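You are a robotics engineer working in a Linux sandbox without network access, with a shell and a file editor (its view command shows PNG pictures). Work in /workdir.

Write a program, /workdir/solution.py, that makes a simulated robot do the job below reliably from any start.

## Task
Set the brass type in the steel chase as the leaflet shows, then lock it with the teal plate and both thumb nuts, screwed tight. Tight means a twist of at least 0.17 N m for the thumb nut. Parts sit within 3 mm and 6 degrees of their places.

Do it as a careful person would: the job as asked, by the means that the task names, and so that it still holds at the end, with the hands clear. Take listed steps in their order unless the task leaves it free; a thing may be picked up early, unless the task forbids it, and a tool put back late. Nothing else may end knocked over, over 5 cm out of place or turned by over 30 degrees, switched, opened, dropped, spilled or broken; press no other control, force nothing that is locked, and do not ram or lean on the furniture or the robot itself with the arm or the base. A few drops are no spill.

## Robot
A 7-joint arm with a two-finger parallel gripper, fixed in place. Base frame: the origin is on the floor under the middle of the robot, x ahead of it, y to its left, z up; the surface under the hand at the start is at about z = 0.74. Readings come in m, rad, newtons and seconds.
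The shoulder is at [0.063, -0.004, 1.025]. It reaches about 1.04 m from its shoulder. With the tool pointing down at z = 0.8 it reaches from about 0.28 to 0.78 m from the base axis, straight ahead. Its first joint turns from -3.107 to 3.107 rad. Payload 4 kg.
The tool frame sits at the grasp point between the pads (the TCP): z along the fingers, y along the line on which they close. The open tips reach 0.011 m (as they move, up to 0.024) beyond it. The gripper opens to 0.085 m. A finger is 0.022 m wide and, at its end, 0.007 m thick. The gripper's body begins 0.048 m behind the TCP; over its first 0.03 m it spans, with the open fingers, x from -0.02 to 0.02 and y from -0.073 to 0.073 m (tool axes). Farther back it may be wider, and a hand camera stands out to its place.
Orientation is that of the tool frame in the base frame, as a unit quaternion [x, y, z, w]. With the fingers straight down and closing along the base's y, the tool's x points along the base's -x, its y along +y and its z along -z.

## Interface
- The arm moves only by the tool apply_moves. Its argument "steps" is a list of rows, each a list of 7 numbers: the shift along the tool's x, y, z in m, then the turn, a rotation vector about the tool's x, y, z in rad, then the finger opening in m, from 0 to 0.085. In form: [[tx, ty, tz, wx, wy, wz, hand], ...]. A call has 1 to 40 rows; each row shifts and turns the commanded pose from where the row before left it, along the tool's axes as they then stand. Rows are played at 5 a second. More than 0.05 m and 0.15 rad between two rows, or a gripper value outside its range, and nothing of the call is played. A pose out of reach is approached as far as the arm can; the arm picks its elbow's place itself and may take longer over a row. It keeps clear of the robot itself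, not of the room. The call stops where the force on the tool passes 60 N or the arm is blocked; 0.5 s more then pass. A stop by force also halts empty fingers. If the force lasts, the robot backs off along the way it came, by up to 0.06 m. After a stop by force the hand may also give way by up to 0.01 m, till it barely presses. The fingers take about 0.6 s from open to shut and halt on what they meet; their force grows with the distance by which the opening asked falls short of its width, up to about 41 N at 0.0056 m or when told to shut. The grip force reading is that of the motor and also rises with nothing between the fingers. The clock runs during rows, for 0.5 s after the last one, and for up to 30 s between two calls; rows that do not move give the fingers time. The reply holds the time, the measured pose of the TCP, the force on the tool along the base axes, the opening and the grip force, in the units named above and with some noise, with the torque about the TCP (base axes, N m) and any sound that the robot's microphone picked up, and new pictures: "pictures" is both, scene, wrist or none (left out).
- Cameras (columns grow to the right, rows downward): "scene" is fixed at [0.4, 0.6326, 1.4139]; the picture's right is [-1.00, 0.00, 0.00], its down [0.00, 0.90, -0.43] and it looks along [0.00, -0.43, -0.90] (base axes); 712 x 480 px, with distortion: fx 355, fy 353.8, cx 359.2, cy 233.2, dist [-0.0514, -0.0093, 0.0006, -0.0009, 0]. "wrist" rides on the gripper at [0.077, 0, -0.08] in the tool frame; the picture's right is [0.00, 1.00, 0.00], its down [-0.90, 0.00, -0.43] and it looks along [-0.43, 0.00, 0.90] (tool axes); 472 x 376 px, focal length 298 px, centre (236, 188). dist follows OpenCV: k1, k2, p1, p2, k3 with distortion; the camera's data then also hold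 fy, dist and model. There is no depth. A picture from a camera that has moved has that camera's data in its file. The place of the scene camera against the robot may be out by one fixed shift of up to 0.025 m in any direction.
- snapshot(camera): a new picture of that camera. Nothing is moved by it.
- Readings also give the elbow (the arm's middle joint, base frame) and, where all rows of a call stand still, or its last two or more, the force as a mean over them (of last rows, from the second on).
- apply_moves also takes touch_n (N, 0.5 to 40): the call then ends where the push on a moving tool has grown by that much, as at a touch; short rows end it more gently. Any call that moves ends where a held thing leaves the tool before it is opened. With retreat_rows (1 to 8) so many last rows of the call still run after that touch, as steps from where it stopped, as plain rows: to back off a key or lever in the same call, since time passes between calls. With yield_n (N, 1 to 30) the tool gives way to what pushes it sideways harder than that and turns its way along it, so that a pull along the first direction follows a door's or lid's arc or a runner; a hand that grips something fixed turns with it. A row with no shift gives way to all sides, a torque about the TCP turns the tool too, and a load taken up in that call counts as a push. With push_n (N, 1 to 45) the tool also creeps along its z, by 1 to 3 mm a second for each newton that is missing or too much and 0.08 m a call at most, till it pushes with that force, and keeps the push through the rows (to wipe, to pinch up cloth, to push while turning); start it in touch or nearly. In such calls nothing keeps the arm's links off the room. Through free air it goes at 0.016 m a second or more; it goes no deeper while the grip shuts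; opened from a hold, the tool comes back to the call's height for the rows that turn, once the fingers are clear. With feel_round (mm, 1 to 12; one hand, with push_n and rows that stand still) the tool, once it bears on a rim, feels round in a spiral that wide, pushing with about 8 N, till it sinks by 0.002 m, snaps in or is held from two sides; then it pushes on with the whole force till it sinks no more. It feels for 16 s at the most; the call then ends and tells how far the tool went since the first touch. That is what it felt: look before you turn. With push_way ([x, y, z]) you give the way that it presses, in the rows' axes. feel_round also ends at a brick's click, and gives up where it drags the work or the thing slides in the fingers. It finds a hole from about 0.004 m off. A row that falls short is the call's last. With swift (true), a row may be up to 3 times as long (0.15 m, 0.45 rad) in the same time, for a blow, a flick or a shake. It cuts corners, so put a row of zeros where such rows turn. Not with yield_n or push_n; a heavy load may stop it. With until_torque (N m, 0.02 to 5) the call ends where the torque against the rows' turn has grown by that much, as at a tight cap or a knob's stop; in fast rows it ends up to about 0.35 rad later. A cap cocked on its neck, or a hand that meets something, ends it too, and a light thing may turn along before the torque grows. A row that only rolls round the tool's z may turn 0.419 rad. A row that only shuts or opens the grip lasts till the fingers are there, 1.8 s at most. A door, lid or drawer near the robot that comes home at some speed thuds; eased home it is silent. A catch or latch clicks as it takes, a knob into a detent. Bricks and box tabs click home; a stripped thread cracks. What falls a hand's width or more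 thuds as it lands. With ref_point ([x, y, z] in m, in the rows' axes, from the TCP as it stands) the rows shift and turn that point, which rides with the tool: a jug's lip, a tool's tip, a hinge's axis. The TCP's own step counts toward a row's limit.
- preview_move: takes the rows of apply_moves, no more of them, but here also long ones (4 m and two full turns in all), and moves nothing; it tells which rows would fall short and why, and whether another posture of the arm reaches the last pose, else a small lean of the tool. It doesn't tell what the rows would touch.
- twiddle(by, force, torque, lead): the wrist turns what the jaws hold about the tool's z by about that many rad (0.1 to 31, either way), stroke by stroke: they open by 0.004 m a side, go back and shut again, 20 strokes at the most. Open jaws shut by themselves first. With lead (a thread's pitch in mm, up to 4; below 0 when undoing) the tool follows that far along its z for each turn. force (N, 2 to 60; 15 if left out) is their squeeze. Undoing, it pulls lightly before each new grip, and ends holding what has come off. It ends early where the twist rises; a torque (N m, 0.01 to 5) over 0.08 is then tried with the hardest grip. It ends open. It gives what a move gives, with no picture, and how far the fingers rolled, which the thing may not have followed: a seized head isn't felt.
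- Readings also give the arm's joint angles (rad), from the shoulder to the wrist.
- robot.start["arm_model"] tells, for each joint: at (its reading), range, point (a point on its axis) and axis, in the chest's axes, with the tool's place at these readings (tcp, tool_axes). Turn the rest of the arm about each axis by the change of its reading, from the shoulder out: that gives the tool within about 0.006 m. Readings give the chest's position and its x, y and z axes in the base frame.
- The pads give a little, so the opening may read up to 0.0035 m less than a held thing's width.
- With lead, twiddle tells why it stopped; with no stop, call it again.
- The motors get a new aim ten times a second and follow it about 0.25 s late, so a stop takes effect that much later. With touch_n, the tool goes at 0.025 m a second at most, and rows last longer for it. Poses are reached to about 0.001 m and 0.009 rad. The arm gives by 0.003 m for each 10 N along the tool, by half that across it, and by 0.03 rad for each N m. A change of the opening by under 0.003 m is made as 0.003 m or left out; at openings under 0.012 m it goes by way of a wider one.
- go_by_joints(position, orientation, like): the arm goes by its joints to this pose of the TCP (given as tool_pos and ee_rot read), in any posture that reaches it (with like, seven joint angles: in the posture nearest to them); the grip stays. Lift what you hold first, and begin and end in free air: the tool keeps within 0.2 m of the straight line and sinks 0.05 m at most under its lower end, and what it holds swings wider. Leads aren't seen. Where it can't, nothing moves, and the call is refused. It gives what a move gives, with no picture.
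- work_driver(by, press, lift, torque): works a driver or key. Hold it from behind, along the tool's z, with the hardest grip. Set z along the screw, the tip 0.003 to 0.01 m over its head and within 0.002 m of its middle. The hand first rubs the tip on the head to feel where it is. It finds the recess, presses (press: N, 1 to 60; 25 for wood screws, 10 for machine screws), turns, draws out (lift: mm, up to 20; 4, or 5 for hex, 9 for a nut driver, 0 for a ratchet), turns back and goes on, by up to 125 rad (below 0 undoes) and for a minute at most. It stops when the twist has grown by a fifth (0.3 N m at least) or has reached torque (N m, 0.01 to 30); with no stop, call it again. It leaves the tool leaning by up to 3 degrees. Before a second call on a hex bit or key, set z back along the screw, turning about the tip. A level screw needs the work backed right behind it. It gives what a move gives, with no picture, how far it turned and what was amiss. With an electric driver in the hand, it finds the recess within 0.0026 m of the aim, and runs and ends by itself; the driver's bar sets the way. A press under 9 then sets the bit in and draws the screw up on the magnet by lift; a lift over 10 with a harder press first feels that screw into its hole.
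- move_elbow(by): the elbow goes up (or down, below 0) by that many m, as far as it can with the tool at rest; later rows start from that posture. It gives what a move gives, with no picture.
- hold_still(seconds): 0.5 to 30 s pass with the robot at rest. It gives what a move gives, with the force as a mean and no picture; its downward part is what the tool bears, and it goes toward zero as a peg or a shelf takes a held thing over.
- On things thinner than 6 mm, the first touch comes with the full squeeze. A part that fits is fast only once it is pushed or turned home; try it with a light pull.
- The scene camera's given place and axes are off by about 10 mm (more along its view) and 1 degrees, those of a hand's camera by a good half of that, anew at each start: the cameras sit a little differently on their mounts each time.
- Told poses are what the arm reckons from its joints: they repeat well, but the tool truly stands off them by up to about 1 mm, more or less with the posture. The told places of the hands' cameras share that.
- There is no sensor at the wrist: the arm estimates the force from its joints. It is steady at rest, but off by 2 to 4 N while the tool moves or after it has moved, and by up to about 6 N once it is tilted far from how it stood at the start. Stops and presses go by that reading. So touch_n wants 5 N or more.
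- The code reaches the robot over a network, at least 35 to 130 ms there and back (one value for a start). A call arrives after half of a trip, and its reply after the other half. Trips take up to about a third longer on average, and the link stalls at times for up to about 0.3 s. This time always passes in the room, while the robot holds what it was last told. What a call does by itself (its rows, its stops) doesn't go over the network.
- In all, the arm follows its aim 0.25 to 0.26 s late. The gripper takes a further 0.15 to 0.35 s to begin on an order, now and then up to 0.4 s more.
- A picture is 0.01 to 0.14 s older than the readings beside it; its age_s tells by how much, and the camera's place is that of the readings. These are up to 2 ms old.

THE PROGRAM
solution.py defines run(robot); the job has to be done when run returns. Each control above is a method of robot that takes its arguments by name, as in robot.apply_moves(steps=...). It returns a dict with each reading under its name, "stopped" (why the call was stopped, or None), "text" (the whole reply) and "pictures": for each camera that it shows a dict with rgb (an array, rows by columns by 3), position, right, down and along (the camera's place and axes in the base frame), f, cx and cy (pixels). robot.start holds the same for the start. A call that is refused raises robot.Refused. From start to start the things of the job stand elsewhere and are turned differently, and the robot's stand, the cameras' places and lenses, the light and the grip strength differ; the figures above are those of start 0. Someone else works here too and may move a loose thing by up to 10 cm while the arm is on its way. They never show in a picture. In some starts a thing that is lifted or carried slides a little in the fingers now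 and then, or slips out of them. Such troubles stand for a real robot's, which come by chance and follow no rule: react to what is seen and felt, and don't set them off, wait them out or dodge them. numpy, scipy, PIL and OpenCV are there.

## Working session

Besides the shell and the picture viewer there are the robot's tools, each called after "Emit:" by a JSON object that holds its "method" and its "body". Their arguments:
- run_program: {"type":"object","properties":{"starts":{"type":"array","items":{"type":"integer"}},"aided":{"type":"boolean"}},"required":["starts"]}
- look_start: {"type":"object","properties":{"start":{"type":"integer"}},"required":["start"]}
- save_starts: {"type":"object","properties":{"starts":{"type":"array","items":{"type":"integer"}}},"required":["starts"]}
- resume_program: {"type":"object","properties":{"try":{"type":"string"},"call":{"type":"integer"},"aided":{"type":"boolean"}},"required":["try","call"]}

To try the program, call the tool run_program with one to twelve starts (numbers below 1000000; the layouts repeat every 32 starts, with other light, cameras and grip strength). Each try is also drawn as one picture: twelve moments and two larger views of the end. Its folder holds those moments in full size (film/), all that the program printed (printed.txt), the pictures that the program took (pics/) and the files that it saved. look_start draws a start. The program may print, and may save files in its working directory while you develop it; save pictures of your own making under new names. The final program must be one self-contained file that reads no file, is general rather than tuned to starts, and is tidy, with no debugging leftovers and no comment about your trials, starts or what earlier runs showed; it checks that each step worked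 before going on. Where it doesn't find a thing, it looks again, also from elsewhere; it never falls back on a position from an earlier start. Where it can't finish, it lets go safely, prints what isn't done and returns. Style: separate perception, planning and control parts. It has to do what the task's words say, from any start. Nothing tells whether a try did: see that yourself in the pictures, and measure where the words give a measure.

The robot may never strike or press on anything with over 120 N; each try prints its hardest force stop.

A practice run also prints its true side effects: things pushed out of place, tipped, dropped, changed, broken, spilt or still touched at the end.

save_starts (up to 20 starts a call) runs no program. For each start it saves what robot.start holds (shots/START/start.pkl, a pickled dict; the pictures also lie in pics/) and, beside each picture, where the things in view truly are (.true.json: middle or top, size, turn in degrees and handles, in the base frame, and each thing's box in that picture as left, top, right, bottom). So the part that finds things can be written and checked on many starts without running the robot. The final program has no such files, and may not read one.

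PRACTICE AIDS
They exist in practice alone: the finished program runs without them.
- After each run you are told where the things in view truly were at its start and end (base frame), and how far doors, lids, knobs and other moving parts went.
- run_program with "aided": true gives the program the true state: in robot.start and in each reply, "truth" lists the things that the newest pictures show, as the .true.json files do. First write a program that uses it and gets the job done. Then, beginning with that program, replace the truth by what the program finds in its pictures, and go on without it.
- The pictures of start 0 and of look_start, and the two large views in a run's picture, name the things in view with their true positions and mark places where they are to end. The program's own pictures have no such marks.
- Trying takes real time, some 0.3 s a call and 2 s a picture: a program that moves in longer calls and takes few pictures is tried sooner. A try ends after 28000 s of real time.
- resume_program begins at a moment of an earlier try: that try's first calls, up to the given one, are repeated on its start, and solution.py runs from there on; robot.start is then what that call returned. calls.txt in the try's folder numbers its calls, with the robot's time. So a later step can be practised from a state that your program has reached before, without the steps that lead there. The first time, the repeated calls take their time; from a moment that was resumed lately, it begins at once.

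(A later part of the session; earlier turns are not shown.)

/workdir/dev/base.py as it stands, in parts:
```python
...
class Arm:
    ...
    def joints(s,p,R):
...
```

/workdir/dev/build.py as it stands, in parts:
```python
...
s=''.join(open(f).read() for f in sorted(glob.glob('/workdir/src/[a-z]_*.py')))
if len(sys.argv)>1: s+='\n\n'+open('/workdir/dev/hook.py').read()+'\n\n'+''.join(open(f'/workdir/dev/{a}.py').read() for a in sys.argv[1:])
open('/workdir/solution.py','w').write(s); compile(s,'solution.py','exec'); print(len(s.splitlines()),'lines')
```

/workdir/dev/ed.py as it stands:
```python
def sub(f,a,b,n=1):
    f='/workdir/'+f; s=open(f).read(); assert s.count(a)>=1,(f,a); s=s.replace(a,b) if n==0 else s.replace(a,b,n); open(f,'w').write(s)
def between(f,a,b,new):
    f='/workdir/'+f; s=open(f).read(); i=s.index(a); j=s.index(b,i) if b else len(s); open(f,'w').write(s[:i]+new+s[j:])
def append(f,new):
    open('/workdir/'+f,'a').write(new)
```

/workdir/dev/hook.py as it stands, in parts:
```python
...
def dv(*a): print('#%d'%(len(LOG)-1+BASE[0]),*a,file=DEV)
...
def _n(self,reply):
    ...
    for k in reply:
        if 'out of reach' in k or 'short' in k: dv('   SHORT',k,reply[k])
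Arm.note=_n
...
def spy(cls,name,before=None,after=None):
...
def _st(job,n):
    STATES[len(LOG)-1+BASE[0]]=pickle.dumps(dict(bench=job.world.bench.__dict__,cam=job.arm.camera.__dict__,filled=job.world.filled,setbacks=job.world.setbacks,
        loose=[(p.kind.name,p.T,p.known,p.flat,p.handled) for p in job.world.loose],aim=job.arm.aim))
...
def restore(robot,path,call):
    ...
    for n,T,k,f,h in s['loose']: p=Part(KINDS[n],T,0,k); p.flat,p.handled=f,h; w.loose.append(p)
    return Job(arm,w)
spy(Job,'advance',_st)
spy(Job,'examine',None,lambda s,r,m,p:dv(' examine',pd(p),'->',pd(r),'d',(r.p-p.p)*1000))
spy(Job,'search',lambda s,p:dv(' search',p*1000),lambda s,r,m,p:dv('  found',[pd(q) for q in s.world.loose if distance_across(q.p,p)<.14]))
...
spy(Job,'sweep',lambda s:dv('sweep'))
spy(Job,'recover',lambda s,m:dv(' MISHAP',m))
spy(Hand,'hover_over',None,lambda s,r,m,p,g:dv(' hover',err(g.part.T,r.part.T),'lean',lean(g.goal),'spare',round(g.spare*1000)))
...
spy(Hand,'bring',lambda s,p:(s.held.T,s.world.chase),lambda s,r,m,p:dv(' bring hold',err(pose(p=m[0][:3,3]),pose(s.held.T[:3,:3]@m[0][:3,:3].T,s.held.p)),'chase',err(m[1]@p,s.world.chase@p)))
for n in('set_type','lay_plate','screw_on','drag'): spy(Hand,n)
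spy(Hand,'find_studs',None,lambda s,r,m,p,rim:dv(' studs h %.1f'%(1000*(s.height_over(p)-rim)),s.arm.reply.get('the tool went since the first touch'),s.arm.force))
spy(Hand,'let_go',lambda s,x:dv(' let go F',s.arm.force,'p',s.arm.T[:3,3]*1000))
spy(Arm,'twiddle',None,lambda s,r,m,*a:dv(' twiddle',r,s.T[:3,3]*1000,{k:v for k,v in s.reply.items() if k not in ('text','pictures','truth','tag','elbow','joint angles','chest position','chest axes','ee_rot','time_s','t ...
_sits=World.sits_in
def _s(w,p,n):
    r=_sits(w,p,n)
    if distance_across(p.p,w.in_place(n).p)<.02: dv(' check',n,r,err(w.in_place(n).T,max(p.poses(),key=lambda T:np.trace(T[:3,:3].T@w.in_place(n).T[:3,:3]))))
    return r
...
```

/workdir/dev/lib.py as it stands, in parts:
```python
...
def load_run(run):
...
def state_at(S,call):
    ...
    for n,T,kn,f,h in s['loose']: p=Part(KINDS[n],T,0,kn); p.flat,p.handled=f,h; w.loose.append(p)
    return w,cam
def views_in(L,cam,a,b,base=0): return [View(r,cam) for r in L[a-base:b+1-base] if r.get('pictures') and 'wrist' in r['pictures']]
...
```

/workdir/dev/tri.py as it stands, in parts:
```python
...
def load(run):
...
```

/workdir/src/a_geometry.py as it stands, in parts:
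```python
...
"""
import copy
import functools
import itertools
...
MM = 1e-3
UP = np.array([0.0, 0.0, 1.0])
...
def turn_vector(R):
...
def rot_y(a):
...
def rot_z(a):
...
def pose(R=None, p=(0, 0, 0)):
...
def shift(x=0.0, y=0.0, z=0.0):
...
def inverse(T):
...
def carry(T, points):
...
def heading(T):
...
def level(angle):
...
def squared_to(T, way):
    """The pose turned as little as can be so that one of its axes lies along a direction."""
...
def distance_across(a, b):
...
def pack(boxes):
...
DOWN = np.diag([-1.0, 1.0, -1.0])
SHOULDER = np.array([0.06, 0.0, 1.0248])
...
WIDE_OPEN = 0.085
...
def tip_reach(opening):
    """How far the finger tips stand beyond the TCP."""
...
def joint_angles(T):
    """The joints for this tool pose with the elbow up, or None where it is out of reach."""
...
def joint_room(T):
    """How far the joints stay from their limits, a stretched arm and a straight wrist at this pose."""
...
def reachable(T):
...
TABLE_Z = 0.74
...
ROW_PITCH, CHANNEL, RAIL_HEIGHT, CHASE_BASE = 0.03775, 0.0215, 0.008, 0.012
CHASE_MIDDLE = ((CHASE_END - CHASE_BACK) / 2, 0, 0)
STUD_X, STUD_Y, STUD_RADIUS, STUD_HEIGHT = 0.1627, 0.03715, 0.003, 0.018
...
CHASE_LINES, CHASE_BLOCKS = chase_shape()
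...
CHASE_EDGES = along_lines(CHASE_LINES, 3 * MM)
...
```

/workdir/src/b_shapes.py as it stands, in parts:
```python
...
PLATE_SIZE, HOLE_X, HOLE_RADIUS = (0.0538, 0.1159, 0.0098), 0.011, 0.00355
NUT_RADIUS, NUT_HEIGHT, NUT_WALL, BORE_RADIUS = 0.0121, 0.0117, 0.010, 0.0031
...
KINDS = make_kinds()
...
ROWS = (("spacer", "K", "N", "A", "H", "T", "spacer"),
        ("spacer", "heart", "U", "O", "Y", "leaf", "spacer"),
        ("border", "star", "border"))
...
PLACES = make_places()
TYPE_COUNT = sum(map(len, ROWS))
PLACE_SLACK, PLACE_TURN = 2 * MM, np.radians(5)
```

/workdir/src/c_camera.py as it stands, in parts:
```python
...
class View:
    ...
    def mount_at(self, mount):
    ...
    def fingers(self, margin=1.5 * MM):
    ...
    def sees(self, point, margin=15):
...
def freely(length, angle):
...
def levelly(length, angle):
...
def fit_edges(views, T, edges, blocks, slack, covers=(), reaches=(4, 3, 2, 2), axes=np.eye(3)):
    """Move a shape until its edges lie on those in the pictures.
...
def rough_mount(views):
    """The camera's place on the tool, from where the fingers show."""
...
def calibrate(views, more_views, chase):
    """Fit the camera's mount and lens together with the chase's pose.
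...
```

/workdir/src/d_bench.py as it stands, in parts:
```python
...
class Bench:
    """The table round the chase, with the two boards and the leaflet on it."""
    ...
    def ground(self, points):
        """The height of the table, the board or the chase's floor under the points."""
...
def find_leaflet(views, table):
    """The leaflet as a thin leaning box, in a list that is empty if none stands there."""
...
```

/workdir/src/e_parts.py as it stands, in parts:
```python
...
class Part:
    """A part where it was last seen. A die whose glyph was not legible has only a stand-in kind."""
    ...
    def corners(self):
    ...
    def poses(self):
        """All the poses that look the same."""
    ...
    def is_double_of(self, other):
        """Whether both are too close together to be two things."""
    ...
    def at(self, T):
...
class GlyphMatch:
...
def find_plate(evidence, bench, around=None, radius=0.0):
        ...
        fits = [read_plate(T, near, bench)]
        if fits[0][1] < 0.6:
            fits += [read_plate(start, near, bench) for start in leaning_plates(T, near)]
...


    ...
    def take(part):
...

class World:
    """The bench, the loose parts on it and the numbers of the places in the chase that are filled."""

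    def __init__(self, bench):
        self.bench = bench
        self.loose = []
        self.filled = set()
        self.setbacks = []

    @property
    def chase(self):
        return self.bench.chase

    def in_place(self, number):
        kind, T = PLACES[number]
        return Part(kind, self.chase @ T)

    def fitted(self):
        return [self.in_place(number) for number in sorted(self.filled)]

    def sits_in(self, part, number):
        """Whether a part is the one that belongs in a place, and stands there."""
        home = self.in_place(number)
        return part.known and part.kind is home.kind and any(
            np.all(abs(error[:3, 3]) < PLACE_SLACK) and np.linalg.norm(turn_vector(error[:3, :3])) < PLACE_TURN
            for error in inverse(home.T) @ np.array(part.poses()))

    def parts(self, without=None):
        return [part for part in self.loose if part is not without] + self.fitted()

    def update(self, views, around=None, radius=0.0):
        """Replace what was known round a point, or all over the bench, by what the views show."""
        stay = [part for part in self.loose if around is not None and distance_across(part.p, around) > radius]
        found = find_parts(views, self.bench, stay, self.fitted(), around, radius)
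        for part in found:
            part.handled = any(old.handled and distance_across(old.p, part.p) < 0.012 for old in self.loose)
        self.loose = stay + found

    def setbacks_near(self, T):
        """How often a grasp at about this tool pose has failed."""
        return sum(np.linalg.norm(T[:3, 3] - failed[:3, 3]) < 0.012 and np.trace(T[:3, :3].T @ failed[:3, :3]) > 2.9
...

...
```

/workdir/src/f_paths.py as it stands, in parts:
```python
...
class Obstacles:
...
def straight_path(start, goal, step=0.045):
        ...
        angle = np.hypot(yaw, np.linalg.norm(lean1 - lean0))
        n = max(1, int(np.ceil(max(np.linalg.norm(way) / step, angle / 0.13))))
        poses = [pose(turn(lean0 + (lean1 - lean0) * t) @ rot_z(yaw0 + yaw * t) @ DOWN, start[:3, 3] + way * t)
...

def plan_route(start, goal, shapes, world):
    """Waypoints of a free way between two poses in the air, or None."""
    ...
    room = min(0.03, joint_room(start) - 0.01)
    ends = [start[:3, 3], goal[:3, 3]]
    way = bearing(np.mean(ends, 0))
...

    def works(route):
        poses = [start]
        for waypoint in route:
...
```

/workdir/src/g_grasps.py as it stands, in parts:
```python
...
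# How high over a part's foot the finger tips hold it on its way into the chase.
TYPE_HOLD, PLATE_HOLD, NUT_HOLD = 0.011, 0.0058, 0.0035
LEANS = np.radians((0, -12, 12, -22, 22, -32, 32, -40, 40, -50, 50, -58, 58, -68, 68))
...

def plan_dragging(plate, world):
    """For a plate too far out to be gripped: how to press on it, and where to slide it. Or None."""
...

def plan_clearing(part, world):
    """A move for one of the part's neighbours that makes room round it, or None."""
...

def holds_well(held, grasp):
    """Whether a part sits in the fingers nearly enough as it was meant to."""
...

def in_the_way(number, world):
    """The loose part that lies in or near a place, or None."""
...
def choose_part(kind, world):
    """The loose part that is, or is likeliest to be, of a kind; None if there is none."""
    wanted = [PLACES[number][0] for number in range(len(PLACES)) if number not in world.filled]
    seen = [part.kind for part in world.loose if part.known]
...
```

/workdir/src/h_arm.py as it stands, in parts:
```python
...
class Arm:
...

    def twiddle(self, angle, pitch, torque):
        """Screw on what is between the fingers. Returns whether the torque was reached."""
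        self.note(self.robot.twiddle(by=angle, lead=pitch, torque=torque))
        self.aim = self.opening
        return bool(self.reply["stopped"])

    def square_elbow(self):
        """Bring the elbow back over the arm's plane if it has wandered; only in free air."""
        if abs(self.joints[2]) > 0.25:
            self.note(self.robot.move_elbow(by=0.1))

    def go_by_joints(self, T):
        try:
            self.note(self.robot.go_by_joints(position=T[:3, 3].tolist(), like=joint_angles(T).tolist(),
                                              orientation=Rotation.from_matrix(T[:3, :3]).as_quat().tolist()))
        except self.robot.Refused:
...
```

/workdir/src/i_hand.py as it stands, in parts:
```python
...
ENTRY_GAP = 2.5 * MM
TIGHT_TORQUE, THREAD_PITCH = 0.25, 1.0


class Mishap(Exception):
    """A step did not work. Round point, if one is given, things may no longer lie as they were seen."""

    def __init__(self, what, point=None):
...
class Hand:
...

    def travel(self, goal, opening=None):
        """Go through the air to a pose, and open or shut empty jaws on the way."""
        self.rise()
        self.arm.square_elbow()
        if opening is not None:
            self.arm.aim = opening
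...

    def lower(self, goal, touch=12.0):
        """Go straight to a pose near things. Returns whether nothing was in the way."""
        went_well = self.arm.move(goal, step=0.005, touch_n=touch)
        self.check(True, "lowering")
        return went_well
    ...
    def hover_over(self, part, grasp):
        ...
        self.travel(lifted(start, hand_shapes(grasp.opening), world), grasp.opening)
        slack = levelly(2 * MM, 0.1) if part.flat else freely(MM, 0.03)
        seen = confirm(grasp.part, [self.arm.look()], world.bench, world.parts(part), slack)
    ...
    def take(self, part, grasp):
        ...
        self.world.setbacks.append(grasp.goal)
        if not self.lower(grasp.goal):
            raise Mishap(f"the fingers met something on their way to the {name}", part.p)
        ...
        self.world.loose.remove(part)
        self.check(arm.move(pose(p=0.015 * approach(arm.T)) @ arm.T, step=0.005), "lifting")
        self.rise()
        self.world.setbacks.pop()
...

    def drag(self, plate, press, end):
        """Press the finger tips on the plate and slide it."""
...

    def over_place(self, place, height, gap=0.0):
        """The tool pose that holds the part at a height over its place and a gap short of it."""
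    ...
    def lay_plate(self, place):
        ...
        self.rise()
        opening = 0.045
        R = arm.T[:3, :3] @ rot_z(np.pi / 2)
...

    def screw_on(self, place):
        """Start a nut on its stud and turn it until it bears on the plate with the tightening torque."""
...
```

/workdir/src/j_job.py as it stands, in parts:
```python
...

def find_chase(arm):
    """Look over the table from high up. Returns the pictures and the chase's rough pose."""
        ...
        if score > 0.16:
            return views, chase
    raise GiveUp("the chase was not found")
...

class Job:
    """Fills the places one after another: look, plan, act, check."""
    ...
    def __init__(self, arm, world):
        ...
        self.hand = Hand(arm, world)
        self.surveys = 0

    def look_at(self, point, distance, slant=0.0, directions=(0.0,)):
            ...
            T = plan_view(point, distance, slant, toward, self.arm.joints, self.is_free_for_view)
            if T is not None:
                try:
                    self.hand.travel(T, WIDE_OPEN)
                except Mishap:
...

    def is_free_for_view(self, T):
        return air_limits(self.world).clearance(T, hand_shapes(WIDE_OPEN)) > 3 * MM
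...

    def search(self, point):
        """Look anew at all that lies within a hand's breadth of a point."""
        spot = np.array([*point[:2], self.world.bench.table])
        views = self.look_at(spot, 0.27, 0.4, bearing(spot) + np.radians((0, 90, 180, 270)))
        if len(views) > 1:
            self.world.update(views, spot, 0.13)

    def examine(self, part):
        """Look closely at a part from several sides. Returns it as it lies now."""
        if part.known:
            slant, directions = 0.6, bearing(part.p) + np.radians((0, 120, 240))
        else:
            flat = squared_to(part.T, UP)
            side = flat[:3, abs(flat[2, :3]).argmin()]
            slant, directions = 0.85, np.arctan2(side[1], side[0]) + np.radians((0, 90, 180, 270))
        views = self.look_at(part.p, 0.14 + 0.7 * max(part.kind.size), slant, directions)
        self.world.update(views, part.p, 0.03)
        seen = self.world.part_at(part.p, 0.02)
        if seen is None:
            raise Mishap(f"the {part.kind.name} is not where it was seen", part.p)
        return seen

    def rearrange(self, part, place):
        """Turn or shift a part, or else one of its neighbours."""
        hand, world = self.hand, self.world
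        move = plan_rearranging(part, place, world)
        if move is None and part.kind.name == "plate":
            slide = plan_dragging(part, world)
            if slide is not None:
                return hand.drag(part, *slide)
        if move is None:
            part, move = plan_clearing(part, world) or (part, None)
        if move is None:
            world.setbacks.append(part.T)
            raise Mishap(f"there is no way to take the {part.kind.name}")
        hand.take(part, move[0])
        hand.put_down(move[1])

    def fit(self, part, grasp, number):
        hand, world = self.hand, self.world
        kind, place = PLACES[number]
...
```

```bash
cd /workdir; ls shots/0 shots/0/pics; python3 - <<'E'
import json,glob
d=json.load(open(glob.glob('/workdir/shots/0/pics/*scene*.true.json')[0]))
d=d if isinstance(d,list) else d.get('things',d)
for t in d: print({k:v for k,v in t.items() if k!='box'})
E
ls shots | wc -l; cat runs/015_start9/printed.txt | cut -c1-150 | head -24
```

```text
shots/0:
pics
start.pkl

shots/0/pics:
000_scene.json
000_scene.png
000_scene.true.json
000_wrist.json
000_wrist.png
000_wrist.true.json
{'name': 'spacer block', 'centre': [0.61, -0.138, 0.756], 'size': [0.014, 0.02, 0.02], 'yaw': 127.0, 'tilt': 0, 'foot_top_z': [0.746, 0.766]}
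{'name': 'letter k die', 'centre': [0.731, 0.323, 0.752], 'size': [0.018, 0.02, 0.023], 'yaw': -156.0, 'tilt': 0, 'foot_top_z': [0.74, 0.763]}
{'name': 'letter n die', 'centre': [0.676, 0.302, 0.758], 'size': [0.02, 0.02, 0.023], 'yaw': -81.0, 'tilt': 0, 'foot_top_z': [0.746, 0.769]}
{'name': 'letter a die', 'centre': [0.544, 0.407, 0.758], 'size': [0.02, 0.02, 0.023], 'yaw': -93.0, 'tilt': 0, 'foot_top_z': [0.746, 0.769]}
{'name': 'letter h die', 'centre': [0.566, 0.257, 0.758], 'size': [0.02, 0.02, 0.023], 'yaw': -95.0, 'tilt': 0, 'foot_top_z': [0.746, 0.769]}
{'name': 'letter t die', 'centre': [0.565, 0.187, 0.748], 'size': [0.016, 0.02, 0.023], 'yaw': -78.0, 'tilt': 90, 'foot_top_z': [0.74, 0.756]}
{'name': 'spacer block', 'centre': [0.566, -0.064, 0.75], 'size': [0.014, 0.02, 0.02], 'yaw': -147.0, 'tilt': 0, 'foot_top_z': [0.74, 0.76]}
{'name': 'spacer block', 'centre': [0.526, -0.038, 0.75], 'size': [0.014, 0.02, 0.02], 'yaw': 3.0, 'tilt': 0, 'foot_top_z': [0.74, 0.76]}
{'name': 'heart die', 'centre': [0.66, 0.351, 0.758], 'size': [0.016, 0.02, 0.023], 'yaw': -96.0, 'tilt': 0, 'foot_top_z': [0.746, 0.769]}
{'name': 'letter u die', 'centre': [0.486, 0.368, 0.75], 'size': [0.022, 0.02, 0.023], 'yaw': 92.0, 'tilt': 90, 'foot_top_z': [0.74, 0.76]}
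{'name': 'letter o die', 'centre': [0.567, 0.466, 0.752], 'size': [0.021, 0.02, 0.023], 'yaw': -22.0, 'tilt': 0, 'foot_top_z': [0.74, 0.763]}
{'name': 'letter y die', 'centre': [0.602, 0.295, 0.758], 'size': [0.019, 0.02, 0.023], 'yaw': -83.0, 'tilt': 0, 'foot_top_z': [0.746, 0.769]}
{'name': 'leaf die', 'centre': [0.61, 0.468, 0.752], 'size': [0.018, 0.02, 0.023], 'yaw': 34.0, 'tilt': 0, 'foot_top_z': [0.74, 0.763]}
{'name': 'spacer block', 'centre': [0.619, -0.078, 0.756], 'size': [0.014, 0.02, 0.02], 'yaw': -52.0, 'tilt': 0, 'foot_top_z': [0.746, 0.766]}
{'name': 'border die', 'centre': [0.535, -0.169, 0.758], 'size': [0.052, 0.02, 0.023], 'yaw': -94.0, 'tilt': 0, 'foot_top_z': [0.746, 0.769]}
{'name': 'star die', 'centre': [0.626, 0.198, 0.755], 'size': [0.018, 0.02, 0.023], 'yaw': -50.0, 'tilt': 25, 'foot_top_z': [0.74, 0.771]}
32
Trouble: the spacer has slid in the fingers
Trouble: the plate slipped out of the fingers
Trouble: the plate does not go down
Trouble: the nut slipped out of the fingers
Trouble: the nut is not where it was seen
Trouble: the nut did not go onto the thread
Trouble: the nut did not go onto the thread
Trouble: the nut slipped out of the fingers
Trouble: the border is not where it was seen
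Trouble: the nut did not go onto the thread
Trouble: the nut has slid in the fingers
Trouble: the nut slipped out of the fingers
Trouble: the nut did not go onto the thread
Trouble: the nut slipped out of the fingers
Trouble: the nut did not go onto the thread
Trouble: the nut slipped out of the fingers
Trouble: the nut did not go onto the thread
Trouble: the nut did not go onto the thread
Trouble: the nut did not go onto the thread
Trouble: the nut did not go onto the thread
Trouble: the nut did not go onto the thread
Trouble: the nut did not go onto the thread
Trouble: the nut slipped out of the fingers
Trouble: the nut did not go onto the thread
```

```bash
cd /workdir/dev; cp -r ../src /tmp/src_015; cat > e1.py <<'E'
from ed import *
# ---- perception
sub('src/e_parts.py','if fits[0][1] < 0.6:','if fits[0][1] < 0.8:')
between('src/e_parts.py','class World:',None,'''class World:
    """The bench, the loose parts on it and the state of the places in the chase, by their numbers.

    doubted are places that want a close look, started the nuts that stand on their studs but are not tight.
    """

    def __init__(self, bench):
        self.bench = bench
        self.loose = []
        self.filled, self.doubted, self.started = set(), set(), {}
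        self.setbacks = []

    @property
    def chase(self):
        return self.bench.chase

    def open_places(self):
        return [number for number in range(len(PLACES)) if number not in self.filled]

    def in_place(self, number):
        kind, T = PLACES[number]
        return Part(kind, self.chase @ T)

    def fitted(self):
        return [self.in_place(number) for number in sorted(self.filled)] + list(self.started.values())

    def parts(self, without=None):
        return [part for part in self.loose if part is not without] + self.fitted()

    def part_at(self, point, radius):
        near = [part for part in self.loose if distance_across(part.p, point) < radius]
        return min(near, key=lambda part: distance_across(part.p, point), default=None)

    def setbacks_near(self, T):
        """How often something has failed at about this tool pose."""
        return sum(np.linalg.norm(T[:3, 3] - failed[:3, 3]) < 0.012 and np.trace(T[:3, :3].T @ failed[:3, :3]) > 2.9
                   for failed in self.setbacks)

    def sits_in(self, part, number):
        """Whether a part stands as it should in a place."""
        errors = inverse(self.in_place(number).T) @ np.array(part.poses())
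        return any(np.all(abs(error[:3, 3]) < PLACE_SLACK) and np.linalg.norm(turn_vector(error[:3, :3])) < PLACE_TURN
                   for error in errors)

    def is_locked(self, number):
        """Whether a filled place is held fast by the parts that were fitted after it."""
        later = NUTS if number == PLATE else [PLATE] if number < PLATE else []
        return number in self.filled and any(other in self.filled or other in self.started for other in later)

    def check_place(self, number, views):
        """Take in what the views show of a place."""
        home = self.in_place(number)
        others = [part for part in self.fitted() if not part.is_double_of(home)]
        slack = levelly(2 * MM, 0.05) if len(views) == 1 else freely(1.5 * MM, 0.04)
        if number in NUTS:
            guesses = [home.at(shift(z=height * MM) @ home.T) for height in (0, 3, 6)]
            home = max((guess.fit(views, slack) for guess in guesses), key=lambda fit: fit[1])[0]
        seen = confirm(home, views, self.bench, others, slack)
        good = seen is not None and self.sits_in(seen, number)
        self.started.pop(number, None)
        if number in self.filled and not good:
            self.filled.remove(number)
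            self.doubted.add(number)
        if number in NUTS and number not in self.filled and seen is not None:
            self.started[number] = seen
        elif good:
            self.filled.add(number)

    def update(self, views, around=None, radius=0.0):
        """Replace what was known round a point, or all over the bench, by what the views show."""
        def is_near(point):
            return around is None or distance_across(point, around) <= radius

        numbers = [number for number in range(len(PLACES)) if is_near(self.in_place(number).p)]
        if numbers:
            self.refit_chase([view for view in views if view.sees(self.bench.middle, -100)], levelly(MM, 0.01))
        for number in numbers:
            seeing = [view for view in views if view.sees(self.in_place(number).p)]
            if len(seeing) > 1 and not self.is_locked(number):
                self.check_place(number, seeing)
        stay = [part for part in self.loose
                if not is_near(part.p) and not any(part.is_double_of(other) for other in self.fitted())]
        found = find_parts(views, self.bench, stay, self.fitted(), around, radius)
        for part in found:
            part.handled = any(old.handled and distance_across(old.p, part.p) < 0.012 for old in self.loose)
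        self.loose = stay + found

    def refit_chase(self, views, slack, held=()):
        """Move the chase onto its edges in fresh pictures. Returns whether they were found."""
        if not views:
            return False
        covers = [(part.T, part.kind.half + 1.5 * MM) for part in [*self.parts(), *held]]
        middle = shift(*CHASE_MIDDLE)
        points, ways, numbers = CHASE_EDGES
        blocks = [np.array(block) - CHASE_MIDDLE for block in CHASE_BLOCKS]
        T, share = fit_edges(views, self.chase @ middle, (points - CHASE_MIDDLE, ways, numbers), blocks,
                             slack, covers, (6, 4, 3, 2, 2))
        if share > 0.5:
            self.bench.chase = T @ inverse(middle)
        return share > 0.5
''')
sub('src/b_shapes.py','TYPE_COUNT = sum(map(len, ROWS))','PLATE = sum(map(len, ROWS))\nNUTS = (PLATE + 1, PLATE + 2)')
# ---- planning
sub('src/g_grasps.py','0.011, 0.0058, 0.0035','0.011, 0.0058, 0.0028')
between('src/g_grasps.py','def plan_dragging','def plan_clearing','''def plan_stroke(part, way, distance, obstacles):
    """The tool poses at the start and end of a level push on a part, and the jaws' opening; or None."""
    opening = 0.03 if max(part.kind.size) > 0.05 else 0.004
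    shapes, thing = hand_shapes(opening), Obstacles([part.box])
    heights = np.arange(part.corners[:, 2].min() + 2.5 * MM, part.corners[:, 2].max() - 3 * MM, 2 * MM)
    for height, lean, side in itertools.product(heights, LEANS[:9], (0, np.pi)):
        T = pose(rot_z(np.arctan2(way[1], way[0]) + side) @ rot_y(lean) @ DOWN, part.p)
        T[:2, 3] -= tip_reach(opening) * T[:2, 2]
        T[2, 3] += height - lowest(T, shapes)
        if not reachable(T):
            continue
        starts = (pose(p=-back * way) @ T for back in np.arange(0.01, 0.12, 3 * MM))
        start = next((S for S in starts
                      if all(thing.clearance(shift(z=rise) @ S, shapes) > 4 * MM for rise in (0, 0.012, 0.024))), None)
        if start is None:
            continue
        path = [shift(z=rise) @ start for rise in (0.045, 0.02)]
        path += [pose(p=along * way) @ start for along in np.linspace(0, distance + 5 * MM, 12)]
        if all(reachable(T) and obstacles.clearance(T, shapes) > LEAST_ROOM for T in path):
            return start, path[-1], opening
    return None


def plan_shoving(part, world):
    """For a part that cannot be gripped: a push after which it can be, as plan_stroke gives it; or None."""
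    obstacles, body = surroundings(world, part), pack([(np.eye(4), part.kind.half)])
    allowed = np.minimum(obstacles.clearances(part.T, body), 0) - 1.5 * MM
    rest = part.at(squared_to(part.T, UP))
    if part.kind.name == "plate":
        rest.T[:3, :3] = rot_z(heading(part.T @ pose(rot_z(np.pi / 2))) - np.pi / 2)
    grasps = sorted(loose_grasps(rest), key=lambda grasp: grasp.cost + 1 + grasp.goal[2, 2])[:150:3]
    sides = [side for T in (rest.T, world.chase) for side in T[:3, :3].T if abs(side[2]) < 0.5]
    for distance, side, sign in itertools.product((0.015, 0.03, 0.05, 0.08, 0.12), sides, (1, -1)):
        way = sign * side
        path = [pose(p=along * way) @ part.T for along in np.arange(4 * MM, distance, 4 * MM)]
        end = rest.at(pose(p=distance * way) @ rest.T)
        end.T[2, 3] += world.bench.ground(end.corners).max() - end.corners[:, 2].min()
        if (end.corners[:, 0].min() < world.bench.low[0] + 0.03 or obstacles.clearance(end.T, body) < -MM
                or any((obstacles.clearances(T, body) < allowed).any() for T in path)
                or not any(joint_room(end.T @ grasp.tool) > 0.2 and can_take(grasp.on(end), obstacles) for grasp in grasps)):
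            continue
        stroke = plan_stroke(part, way, distance, obstacles)
        if stroke is not None and world.setbacks_near(stroke[0]) < 2:
            return stroke
    return None


''')
between('src/g_grasps.py','def holds_well','def in_the_way','''def holds_well(held, tipped, grasp):
    """Whether a part sits in the fingers nearly enough as it was meant to; tipped is how it may be turned."""
    meant = inverse(grasp.tool)
    along, _, down = held.p - meant[:3, 3]
    tilt = np.arccos(min(tipped.T[:3, 2] @ meant[:3, 2], 1))
    return abs(along) < 3 * MM and -2.5 * MM < down < 3 * MM and tilt < np.radians(8)


''')
sub('src/g_grasps.py','wanted = [PLACES[number][0] for number in range(len(PLACES)) if number not in world.filled]','wanted = [PLACES[number][0] for number in world.open_places()]')
sub('src/f_paths.py','angle / 0.13','angle / 0.14')
between('src/f_paths.py','    ends = [start[:3, 3]','\n    def works','''    hub = hub_pose(np.mean([start[:3, 3], goal[:3, 3]], 0), 0.46, world.bench.table + 0.17)
''')
sub('src/f_paths.py','def plan_route(','''def hub_pose(point, reach, z):
    """The hand pointing down with all joints at ease, on the way from the robot to a point."""
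    way = bearing(point)
    return pose(rot_z(way + np.pi) @ DOWN, SHOULDER * (1, 1, 0) + reach * level(way) + z * UP)


def plan_route(''')
# ---- arm
between('src/h_arm.py','    def twiddle','    def go_by_joints','''    def twiddle(self, angle, pitch, torque):
        """Turn a nut between the fingers, on or off. Returns whether the twist reached the torque."""
        self.note(self.robot.twiddle(by=angle, lead=float(np.copysign(pitch, angle)), torque=torque))
        self.aim = self.opening
        return "torque asked for" in (self.reply["stopped"] or "")

    def raise_elbow(self):
        self.note(self.robot.move_elbow(by=0.1))

    def is_twisted(self):
        """Whether the wrist has strayed far from the posture that the planner reckons with."""
        meant = joint_angles(self.T)
        return meant is not None and abs(meant - self.joints)[4:].max() > 1.4

''')
# ---- hand
sub('src/i_hand.py','''    def travel(self, goal, opening=None):''','''    def keep_posture(self):
        """Bring the elbow back up if it has wandered, and untwist the wrist high over the table."""
        arm, bench = self.arm, self.world.bench
        if abs(arm.joints[2]) > 0.4:
            arm.raise_elbow()
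        if arm.is_twisted():
            hub = hub_pose(bench.middle, 0.42, bench.table + 0.25)
            arm.move(shift(z=0.04) @ arm.T)
            arm.move(pose(arm.T[:3, :3], hub[:3, 3]))
            if arm.T[2, 3] > bench.table + 0.16:
                arm.go_by_joints(hub)
        self.check(True, "turning the elbow")

    def travel(self, goal, opening=None):''')
sub('src/i_hand.py','        self.arm.square_elbow()\n','        self.keep_posture()\n')
sub('src/i_hand.py','else freely(MM, 0.03)','else levelly(MM, 0.02)')
sub('src/i_hand.py','''        self.check(arm.move(pose(p=0.015 * approach(arm.T)) @ arm.T, step=0.005), "lifting")
''','''        if not self.lower(pose(p=0.015 * approach(arm.T)) @ arm.T, touch=25):
            self.let_go(grasp.spare)
            raise Mishap(f"the {name} is stuck", part.p)
''')
sub('src/i_hand.py','self.lower(','self.creep(',0)
sub('src/i_hand.py','def lower(','def creep(')
sub('src/i_hand.py','self.check(True, "lowering")','self.check(True, "creeping")')
between('src/i_hand.py','    def drag(','    def over_place','''    def shove(self, start, end, opening):
        """Push a part along with the finger tips."""
        self.world.setbacks.append(start)
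        self.travel(self.above(start), opening)
        if self.creep(start):
            self.creep(end, touch=15)
            back = start[:3, 3] - end[:3, 3]
            self.arm.push(3 * MM * back / np.linalg.norm(back))
        self.rise()

    def bring(self, place):
        """Hold the part over its place, and see how it sits in the fingers and where the chase stands."""
        world = self.world
        self.travel(self.above(shift(z=0.012) @ world.chase @ place @ inverse(self.held.T)))
        view = self.arm.look()
        self.check(True, "looking")
        expected = self.held.at(view.tool @ self.held.T)
        seen, tipped = [confirm(expected, [view], world.bench, [], slack, view.tool[:3, :3]) for slack in HOLD_SLACKS]
        if seen is not None:
            self.held = seen.at(inverse(view.tool) @ seen.T)
        if seen is None or tipped is None or not holds_well(self.held, inverse(view.tool) @ tipped.T, self.grasp):
            raise Mishap(f"the {expected.kind.name} has slid in the fingers")
        if not world.refit_chase([view], levelly(1.5 * MM, 0.02), [seen]):
            raise Mishap("the chase is not as it was seen", world.bench.middle)

''')
sub('src/g_grasps.py','tipped.T[:3, 2] @ meant','tipped[:3, 2] @ meant')
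sub('src/g_grasps.py','tipped is how it may be turned','tipped is its pose if it has turned')
sub('src/i_hand.py','TIGHT_TORQUE, THREAD_PITCH = 0.25, 1.0\n','''TIGHT_TORQUE, THREAD_PITCH = 0.25, 1.0
NUT_OPENING = 0.038

# How far a held part may have moved, in the tool's axes: without and with a turn between the pads.
HOLD_SLACKS = np.array([(0.7 * MM, 0.2 * MM, 3 * MM, 0.003, 0.003, 0.003), (2 * MM, 0.2 * MM, 1.5 * MM, 0.005, 0.06, 0.005)])
''')
sub('src/i_hand.py','opening = 0.045','opening = 0.035')
between('src/i_hand.py','    def screw_on',None,'''    def over_stud(self, seat, height):
        """The tool pose, turned as it is now, whose fingers hold a nut that stands a height over its seat."""
        R = rot_z(lean_and_yaw(self.arm.T[:3, :3])[1]) @ DOWN
        return pose(R, seat + (height - NUT_HEIGHT / 2 + NUT_HOLD + tip_reach(2 * NUT_RADIUS)) * UP)

    def run_down(self, seat):
        """Turn the nut between the open fingers. Returns whether it took the tightening torque."""
        tight = False
        for _ in range(6):
            self.check(self.arm.move(self.over_stud(seat, 2.5 * MM), rest=1), "lining up")
            tight = self.arm.twiddle(4 * np.pi, THREAD_PITCH, TIGHT_TORQUE)
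            if tight:
                break
        self.rise()
        return tight

    def screw_on(self, place):
        """Start the held nut on its stud and run it down. Returns whether it took the tightening torque."""
        self.find_studs(place, STUD_HEIGHT - PLATE_SIZE[2])
        seat = np.append(carry(self.arm.T, self.held.p)[:2], (self.world.chase @ place)[2, 3])
        self.held = None
        self.arm.twiddle(2 * np.pi, THREAD_PITCH, TIGHT_TORQUE)
        return self.run_down(seat)

    def reach_round(self, nut):
        """Lower the open fingers round a nut that stands on its stud."""
        goal = pose(hub_pose(nut.p, 0, 0)[:3, :3], self.over_stud(nut.p, 2.5 * MM)[:3, 3])
        self.travel(lifted(goal, hand_shapes(NUT_OPENING), self.world), NUT_OPENING)
        if not self.creep(goal):
            raise Mishap("the fingers met something on their way to the nut", nut.p)

    def tighten(self, nut, place):
        """Turn a nut that is on its stud already. Returns whether it took the tightening torque."""
        self.reach_round(nut)
        return self.run_down(np.append(nut.p[:2], (self.world.chase @ place)[2, 3]))

    def unscrew(self, nut):
        """Take a nut off its stud and hold it."""
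        arm = self.arm
        self.reach_round(nut)
        for _ in range(6):
            arm.twiddle(-4 * np.pi, THREAD_PITCH, 2 * TIGHT_TORQUE)
            if arm.opening < 2 * NUT_RADIUS + 2 * MM:
                break
        else:
            raise Mishap("the nut does not come off", nut.p)
        arm.grip(2 * NUT_RADIUS - 8 * MM)
        self.grasp = Grasp(nut, (NUT_HOLD - NUT_HEIGHT / 2) * UP, DOWN, 2 * NUT_RADIUS)
        self.held, self.width = nut.at(inverse(self.grasp.tool)), arm.opening
        if not self.creep(shift(z=0.015) @ arm.T, touch=15):
            self.let_go(0.012)
            raise Mishap("the nut does not come off", nut.p)
''')
# ---- job
between('src/j_job.py','def find_chase(arm)','class Job','''def chase_guesses(arm):
    """Look over the table from high up, from ever more places. Yields the pictures and a rough pose of the chase."""
    views = []
    for reach, bearings in ((0.55, (0.5, 0.15, -0.2)), (0.45, (-0.35, 0.0, 0.35)), (0.62, (0.35, 0.0, -0.25))):
        fresh = []
        for way in bearings:
            T = viewpoint(SHOULDER * (1, 1, 0) + reach * level(way) + TABLE_Z * UP, 0.39, way + np.pi)
            if arm.move(T) if views or fresh else arm.go_by_joints(T):
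                fresh.append(arm.look())
        if not fresh:
            continue
        views += fresh
        arm.camera.mount = rough_mount(views)
        for view in views:
            view.mount_at(arm.camera.mount)
        score, chase = max(map(rough_chase, fresh), key=lambda match: match[0])
        if score > 0.16:
            yield list(views), chase


def measure_chase(arm, high_views, chase):
    """Find the leaflet, go round the chase and calibrate the camera. Returns the world and the pictures, or None."""
    middle = carry(chase, CHASE_MIDDLE)
    for aside in (-0.25, -0.08, 0.08, 0.25):
        T = plan_view(middle + (0.22, aside, 0.07), 0.36, 0.45, 0.0, arm.joints, lambda T: T[2, 3] > TABLE_Z + 0.27)
        if T is not None and arm.move(T):
            high_views.append(arm.look())
    world = World(Bench(chase, find_leaflet(high_views, TABLE_Z)))
    hand, views = Hand(arm, world), []
    for yaw, slant, distance in ((90, 0.44, 0.17), (90, 0.1, 0.24), (132, 0.35, 0.22), (180, 0.44, 0.22),
                                 (222, 0.44, 0.22), (270, 0.1, 0.22), (270, 0.44, 0.17), (320, 0.44, 0.22)):
        T = viewpoint(middle, distance, np.radians(yaw), slant)
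        if reachable(T) and hand.is_free(T):
            views += hand.look_from(T)
    for _, chase in sorted(map(rough_chase, views[1::2]), key=lambda match: -match[0]):
        mount, focal = arm.camera.mount, arm.camera.focal
        chase, share = calibrate(views, high_views, chase)
        if share > 0.7:
            return World(Bench(chase, find_leaflet(high_views, chase[2, 3] - CHASE_BASE))), views
        arm.camera.mount, arm.camera.focal = mount, focal
    hand.withdraw()
    return None


def get_bearings(arm):
    for high_views, chase in chase_guesses(arm):
        found = measure_chase(arm, high_views, chase)
        if found is not None:
            return found
    raise GiveUp("the chase was not found")


''')
sub('src/i_hand.py','''    def creep(''','''    def look_from(self, T):
        """A list with the picture from this pose, or an empty one if the hand does not get there."""
        try:
            self.travel(T, WIDE_OPEN)
        except Mishap:
            return []
        return [self.arm.look()]

    def withdraw(self):
        """Lift the hand well clear of the table."""
        bench = self.world.bench
        self.rise()
        self.travel(hub_pose(bench.middle, 0.42, bench.table + 0.25))

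    def creep(''')
between('src/j_job.py','''            if T is not None:
                try:''','        return views','''            if T is not None:
                views += self.hand.look_from(T)
''')
between('src/j_job.py','    def search(',None,'''    def search(self, point):
        """Look anew at all that lies within a hand's breadth of a point."""
        spot = np.array([*point[:2], self.world.bench.table])
        views = self.look_round(spot, 0.27, 0.4, bearing(spot) + np.radians((45, 135, 225, 315)))
        if len(views) > 1:
            self.world.update(views, spot, 0.13)

    def examine(self, part):
        """Look closely at a part from several sides. Returns the loose part that lies there now, or None."""
        if part.known:
            slant, directions = 0.6, bearing(part.p) + np.radians((65, 180, 295))
        else:
            flat = squared_to(part.T, UP)
            side = flat[:3, abs(flat[2, :3]).argmin()]
            slant, directions = 0.85, np.arctan2(side[1], side[0]) + np.radians((0, 90, 180, 270))
        views = self.look_round(part.p, 0.14 + 0.7 * max(part.kind.size), slant, directions)
        if len(views) < 2:
            raise Mishap(f"there is no clear look at the {part.kind.name}", part.p)
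        self.world.update(views, part.p, 0.03)
        return self.world.part_at(part.p, 0.02)

    def rearrange(self, part, place):
        """Turn or shift a part, or else one of its neighbours, or else push it to where it can be gripped."""
        hand, world = self.hand, self.world
        move = plan_rearranging(part, place, world)
        if move is None:
            part, move = plan_clearing(part, world) or (part, None)
        if move is not None:
            hand.take(part, move[0])
            return hand.put_down(move[1])
        stroke = plan_shoving(part, world)
        if stroke is None:
            world.setbacks.append(part.T)
            raise Mishap(f"there is no way to take the {part.kind.name}", part.p)
        hand.shove(*stroke)
        self.search(part.p + (stroke[1] - stroke[0])[:3, 3] / 2)

    def fit(self, part, grasp, number):
        """Take a part to its place."""
        hand, world = self.hand, self.world
        place = PLACES[number][1]
        hand.take(part, grasp)
        world.doubted.add(number)
        if number in NUTS:
            hand.screw_on(place)
        elif number == PLATE:
            hand.lay_plate(place)
        else:
            hand.set_type(place)
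            world.check_place(number, [self.arm.look()])

    def tighten(self, number):
        """Tighten a nut that stands on its stud, and see that it has gone down; else take it off again."""
        hand, world = self.hand, self.world
        tight = hand.tighten(world.started[number], PLACES[number][1])
        self.examine(world.in_place(number))
        if number not in world.started:
            raise Mishap("the nut has left its stud", world.in_place(number).p)
        nut = world.started.pop(number)
        if tight and world.sits_in(nut, number):
            return world.filled.add(number)
        world.doubted.add(number)
        hand.unscrew(nut)
        raise Mishap("the nut did not run down its stud")

    def advance(self, number):
        """Do one thing toward filling a place."""
        world = self.world
        kind, place = PLACES[number]
        if number in world.doubted:
            self.examine(world.in_place(number))
            return world.doubted.discard(number)
        if number in world.started:
            return self.tighten(number)
        thought = in_the_way(number, world) or choose_part(kind, world)
        if thought is None:
            if self.surveys > 4:
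                raise GiveUp(f"no {kind.name} was found")
            return world.update(self.sweep())
        part = self.examine(thought)
        if number in world.filled or number in world.started:
            return
        if part is None:
            raise Mishap(f"the {thought.kind.name} is not where it was seen", thought.p)
        if part.known and part.kind is not kind:
            if part is in_the_way(number, world):
                self.rearrange(part, next(T for other, T in PLACES if other is part.kind))
            return
        grasp = plan_fitting(part, place, world, surroundings(world, part))
        if grasp is not None and world.setbacks_near(grasp.goal) < 2:
            self.fit(part, grasp, number)
        else:
            self.rearrange(part, place)

    def empty_hand(self):
        """Stand down whatever the hand still holds."""
        hand, world = self.hand, self.world
        for _ in range(4):
            if hand.held is None:
                return
            end = plan_standing_down(hand.held, hand.grasp, self.arm.T, world)
            try:
                hand.put_down(end)
            except Mishap as mishap:
                print("Trouble:", mishap)
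                world.setbacks.append(end.T)
                if hand.held is None:
                    self.search(self.arm.T[:3, 3])
        if hand.held is not None:
            raise GiveUp("a part could not be put down")

    def recover(self, mishap):
        print("Trouble:", mishap)
        self.empty_hand()
        if mishap.point is not None:
            self.search(mishap.point)

    def fill(self, count):
        """Fill the first so many places, in their order."""
        while self.world.open_places() and self.world.open_places()[0] < count:
            number = self.world.open_places()[0]
            self.attempts[number] += 1
            if self.attempts[number] > self.ATTEMPTS:
                raise GiveUp(f"the {PLACES[number][0].name} would not go into its place")
            try:
                self.advance(number)
            except Mishap as mishap:
                self.recover(mishap)

    def work(self):
        """Set the type, look it over once more, and lock it."""
        self.fill(PLATE)
        self.search(self.world.bench.middle)
        self.fill(len(PLACES))

    def finish(self):
        """Let go of anything that is still held, clear the work and say what is not done."""
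        hand = self.hand
        with contextlib.suppress(Mishap):
            if hand.held is not None:
                hand.creep(shift(z=self.world.bench.table - self.arm.T[2, 3]) @ self.arm.T)
                hand.let_go(8 * MM)
        with contextlib.suppress(Mishap):
            hand.withdraw()
        missing = [PLACES[number][0].name for number in self.world.open_places()]
        print("Not in place: " + ", ".join(missing) if missing else "The type is set and locked.")


def run(robot):
    arm = Arm(robot)
    try:
        world, chase_views = get_bearings(arm)
    except (GiveUp, Mishap) as trouble:
        return print("Nothing is done:", trouble)
    job = Job(arm, world)
    try:
        job.first_survey(chase_views)
        job.work()
    except (GiveUp, robot.Refused) as trouble:
        print("Giving up:", trouble)
    finally:
        job.finish()
''')
sub('src/j_job.py','        self.surveys = 0\n','        self.surveys, self.attempts = 0, [0] * len(PLACES)\n')
sub('src/j_job.py','    def is_free_for_view','''    def look_round(self, point, distance, slant, directions):
        """As look_at, in the order that spares the last joint a long way back."""
        turns = sorted((direction - bearing(point)) % (2 * np.pi) for direction in directions)
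        return self.look_at(point, distance, slant, bearing(point) + np.array(turns[::ORDER(self.arm.joints[6])]))

    def is_free_for_view''')
sub('src/a_geometry.py','import copy\n','import contextlib\nimport copy\n')
E
python3 e1.py; python3 - <<'E'
import sys; sys.path.insert(0,'/workdir/dev')
from lib import *
p=np.array([.55,0,.75])
for d in (65,180,295): print(d,joint_angles(viewpoint(p,.15,np.radians(d),.6)))
print(joint_angles(hub_pose(p,.42,.99)),joint_room(hub_pose(p,.42,.99)))
E
grep -n TYPE_COUNT ../src/*.py
```

```text
65 [-0.085  0.687  0.     1.739 -0.235  0.675 -1.741]
180 [-0.     0.79   0.     1.505 -0.     1.003 -0.   ]
295 [0.085 0.687 0.    1.739 0.235 0.675 1.741]
[ 0.     0.318  0.     1.662 -0.     1.162 -0.   ] 0.8684459247899494
```

```bash
cd /workdir/dev; python3 - <<'E'
from ed import *
sub('src/j_job.py','''        turns = sorted((direction - bearing(point)) % (2 * np.pi) for direction in directions)
        return self.look_at(point, distance, slant, bearing(point) + np.array(turns[::ORDER(self.arm.joints[6])]))
''','''        ordered = sorted(directions, key=lambda way: (way - bearing(point)) % (2 * np.pi), reverse=self.arm.joints[6] > 0)
        return self.look_at(point, distance, slant, ordered)
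''')
sub('src/j_job.py','reverse=self.arm.joints[6] > 0)','reverse=bool(self.arm.joints[6] > 0))')
sub('dev/hook.py',"for n in('set_type','lay_plate','screw_on','drag'): spy(Hand,n)","""for n in('set_type','lay_plate','screw_on','tighten','unscrew'): spy(Hand,n)
spy(Hand,'shove',lambda s,a,b,o:dv(' shove',a[:3,3]*1000,b[:3,3]*1000,'lean',lean(a)))
spy(Arm,'go_by_joints',lambda s,T:dv(' BYJOINTS',s.joints))
spy(World,'check_place',lambda s,n,v:n in s.filled,lambda s,r,m,n,v:dv('  UNFILLED',n) if m and n not in s.filled else None)""")
sub('dev/hook.py',"if 'out of reach' in k or 'short' in k:","if ('out of reach' in k or 'short' in k) and TAG[0]!='raise_elbow':")
sub('dev/hook.py',"spy(Job,'advance',_st)","spy(Job,'advance',_st); spy(Arm,'raise_elbow')")
sub('dev/hook.py',"'d',(r.p-p.p)*1000))","'d',(r.p-p.p)*1000 if r else ''))")
sub('dev/hook.py',"spy(Job,'recover',lambda s,m:dv(' MISHAP',m))","""NM=[0]; MAXM=[14]
def _mis(s,m):
    dv(' MISHAP',m); NM[0]+=1
    if NM[0]>MAXM[0]: raise GiveUp('dev: too many mishaps')
spy(Job,'recover',_mis)""")
sub('dev/hook.py',"setbacks=job.world.setbacks,","setbacks=job.world.setbacks,doubted=job.world.doubted,started={n:p.T for n,p in job.world.started.items()},")
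sub('dev/hook.py',"    return Job(arm,w)","    w.doubted=s.get('doubted',set()); w.started={n:Part(KINDS['nut'],T) for n,T in s.get('started',{}).items()}\n    return Job(arm,w)")
sub('dev/hook.py',"if k not in ('text','pictures','truth','tag','elbow','joint angles','chest position','chest axes','ee_rot','time_s','tool_pos','contact_force')","if k not in ('text','pictures','truth','tag','elbow','joint angles','chest position','chest axes','ee_rot','time_s','tool_pos','contact_force','finger_force','mean force','stopped')")
sub('dev/hook.py',"    if distance_across(p.p,w.in_place(n).p)<.02: dv(' check'","    if not r or n>=PLATE or TAG[0] not in('search','examine'): dv(' check'")
sub('dev/lib.py',"    return w,cam","    w.started={n:Part(KINDS['nut'],T) for n,T in s.get('started',{}).items()}\n    return w,cam")
E
cat > t27.py <<'E'
from lib import *
np.set_printoptions(precision=1)
def pd(p): return '%s%s@%s t%.0f%s'%(p.kind.name,'' if p.known else '?',(p.p*1000).round().astype(int),np.degrees(p.tilt),'f' if p.flat else '')
for run,a,b,pt,rad in (('015_start9',855,865,(.6495,-.1098),.13),('015_start9',848,855,(.6495,-.1098),.03),('015_start9',924,934,(.580,.0976),.13),('015_start9',720,735,(.6,.089),.13),('015_start1',742,751,(.661,.001),.13)):
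    L,S=load_run(run); W,cam=state_at(S,a); V=views_in(L,cam,a,b); V=V[:4]; t=time.time(); c=W.chase.copy()
    if run=='015_start9' and a>800: W.filled.discard(17) if a==855 else None
    f=set(W.filled); W.update(V,np.array([*pt,.74]),rad)
    print(run,a,len(V),'lost',f-W.filled,'won',W.filled-f,{n:(p.p-W.in_place(n).p)*1000 for n,p in W.started.items()},[pd(p) for p in W.loose if distance_across(p.p,pt)<.14],(W.chase-c)[:3,3]*1000,'%.1fs'%(time.time()-t))
E
python3 t27.py; grep -n "border?" ../runs/015_start9/dev.txt | cut -c1-200 | head -5
```

```text
015_start9 855 4 lost {3, 13, 6} won {17} {18: array([ 0.1, -0.4,  0.5])} ['spacer@[650 -58 764] t87', 'spacer@[612 -67 761] t0f', 'K?@[650 -12 763] t0f'] [-0.2  0.7  0. ] 2.0s
015_start9 848 4 lost set() won set() {18: array([-0. ,  0.1,  0.2])} [] [0.6 0.3 0. ] 0.3s
015_start9 924 4 lost set() won set() {} [] [0.2 1.1 0. ] 0.2s
015_start9 720 4 lost {0, 7} won set() {} ['plate@[588 121 758] t7', 'spacer@[650  42 764] t68'] [ 0.2  0.9 -0. ] 1.8s
015_start1 742 4 lost {13, 6} won set() {} ['plate@[660 -33 759] t36', 'spacer@[662  40 763] t86', 'spacer@[701  41 761] t0f'] [0.4 1.  0. ] 2.1s
541:#1414  examine border?@[872 352 741] t104 -> border?@[873 352 758] t89 d [ 0.2 -0.6 17.5]
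548:#1431   found ['border?@[906 441 746] t159', 'border?@[918 470 743] t99', 'border?@[880 359 756] t148', 'border?@[911 332 757] t110', 'border?@[904 306 751] t180f', 'border?@[881 407 751] t147', '
551:#1436  examine border?@[904 306 751] t180f -> border?@[915 293 749] t167 d [ 11.  -12.6  -1.9]
555:#1442  examine border?@[915 339 751] t180f -> border?@[901 333 748] t86 d [-13.6  -6.1  -3. ]
558:#1446  examine border?@[932 345 739] t103 -> border?@[941 342 751] t180f d [ 9.7 -2.8 12.5]
```

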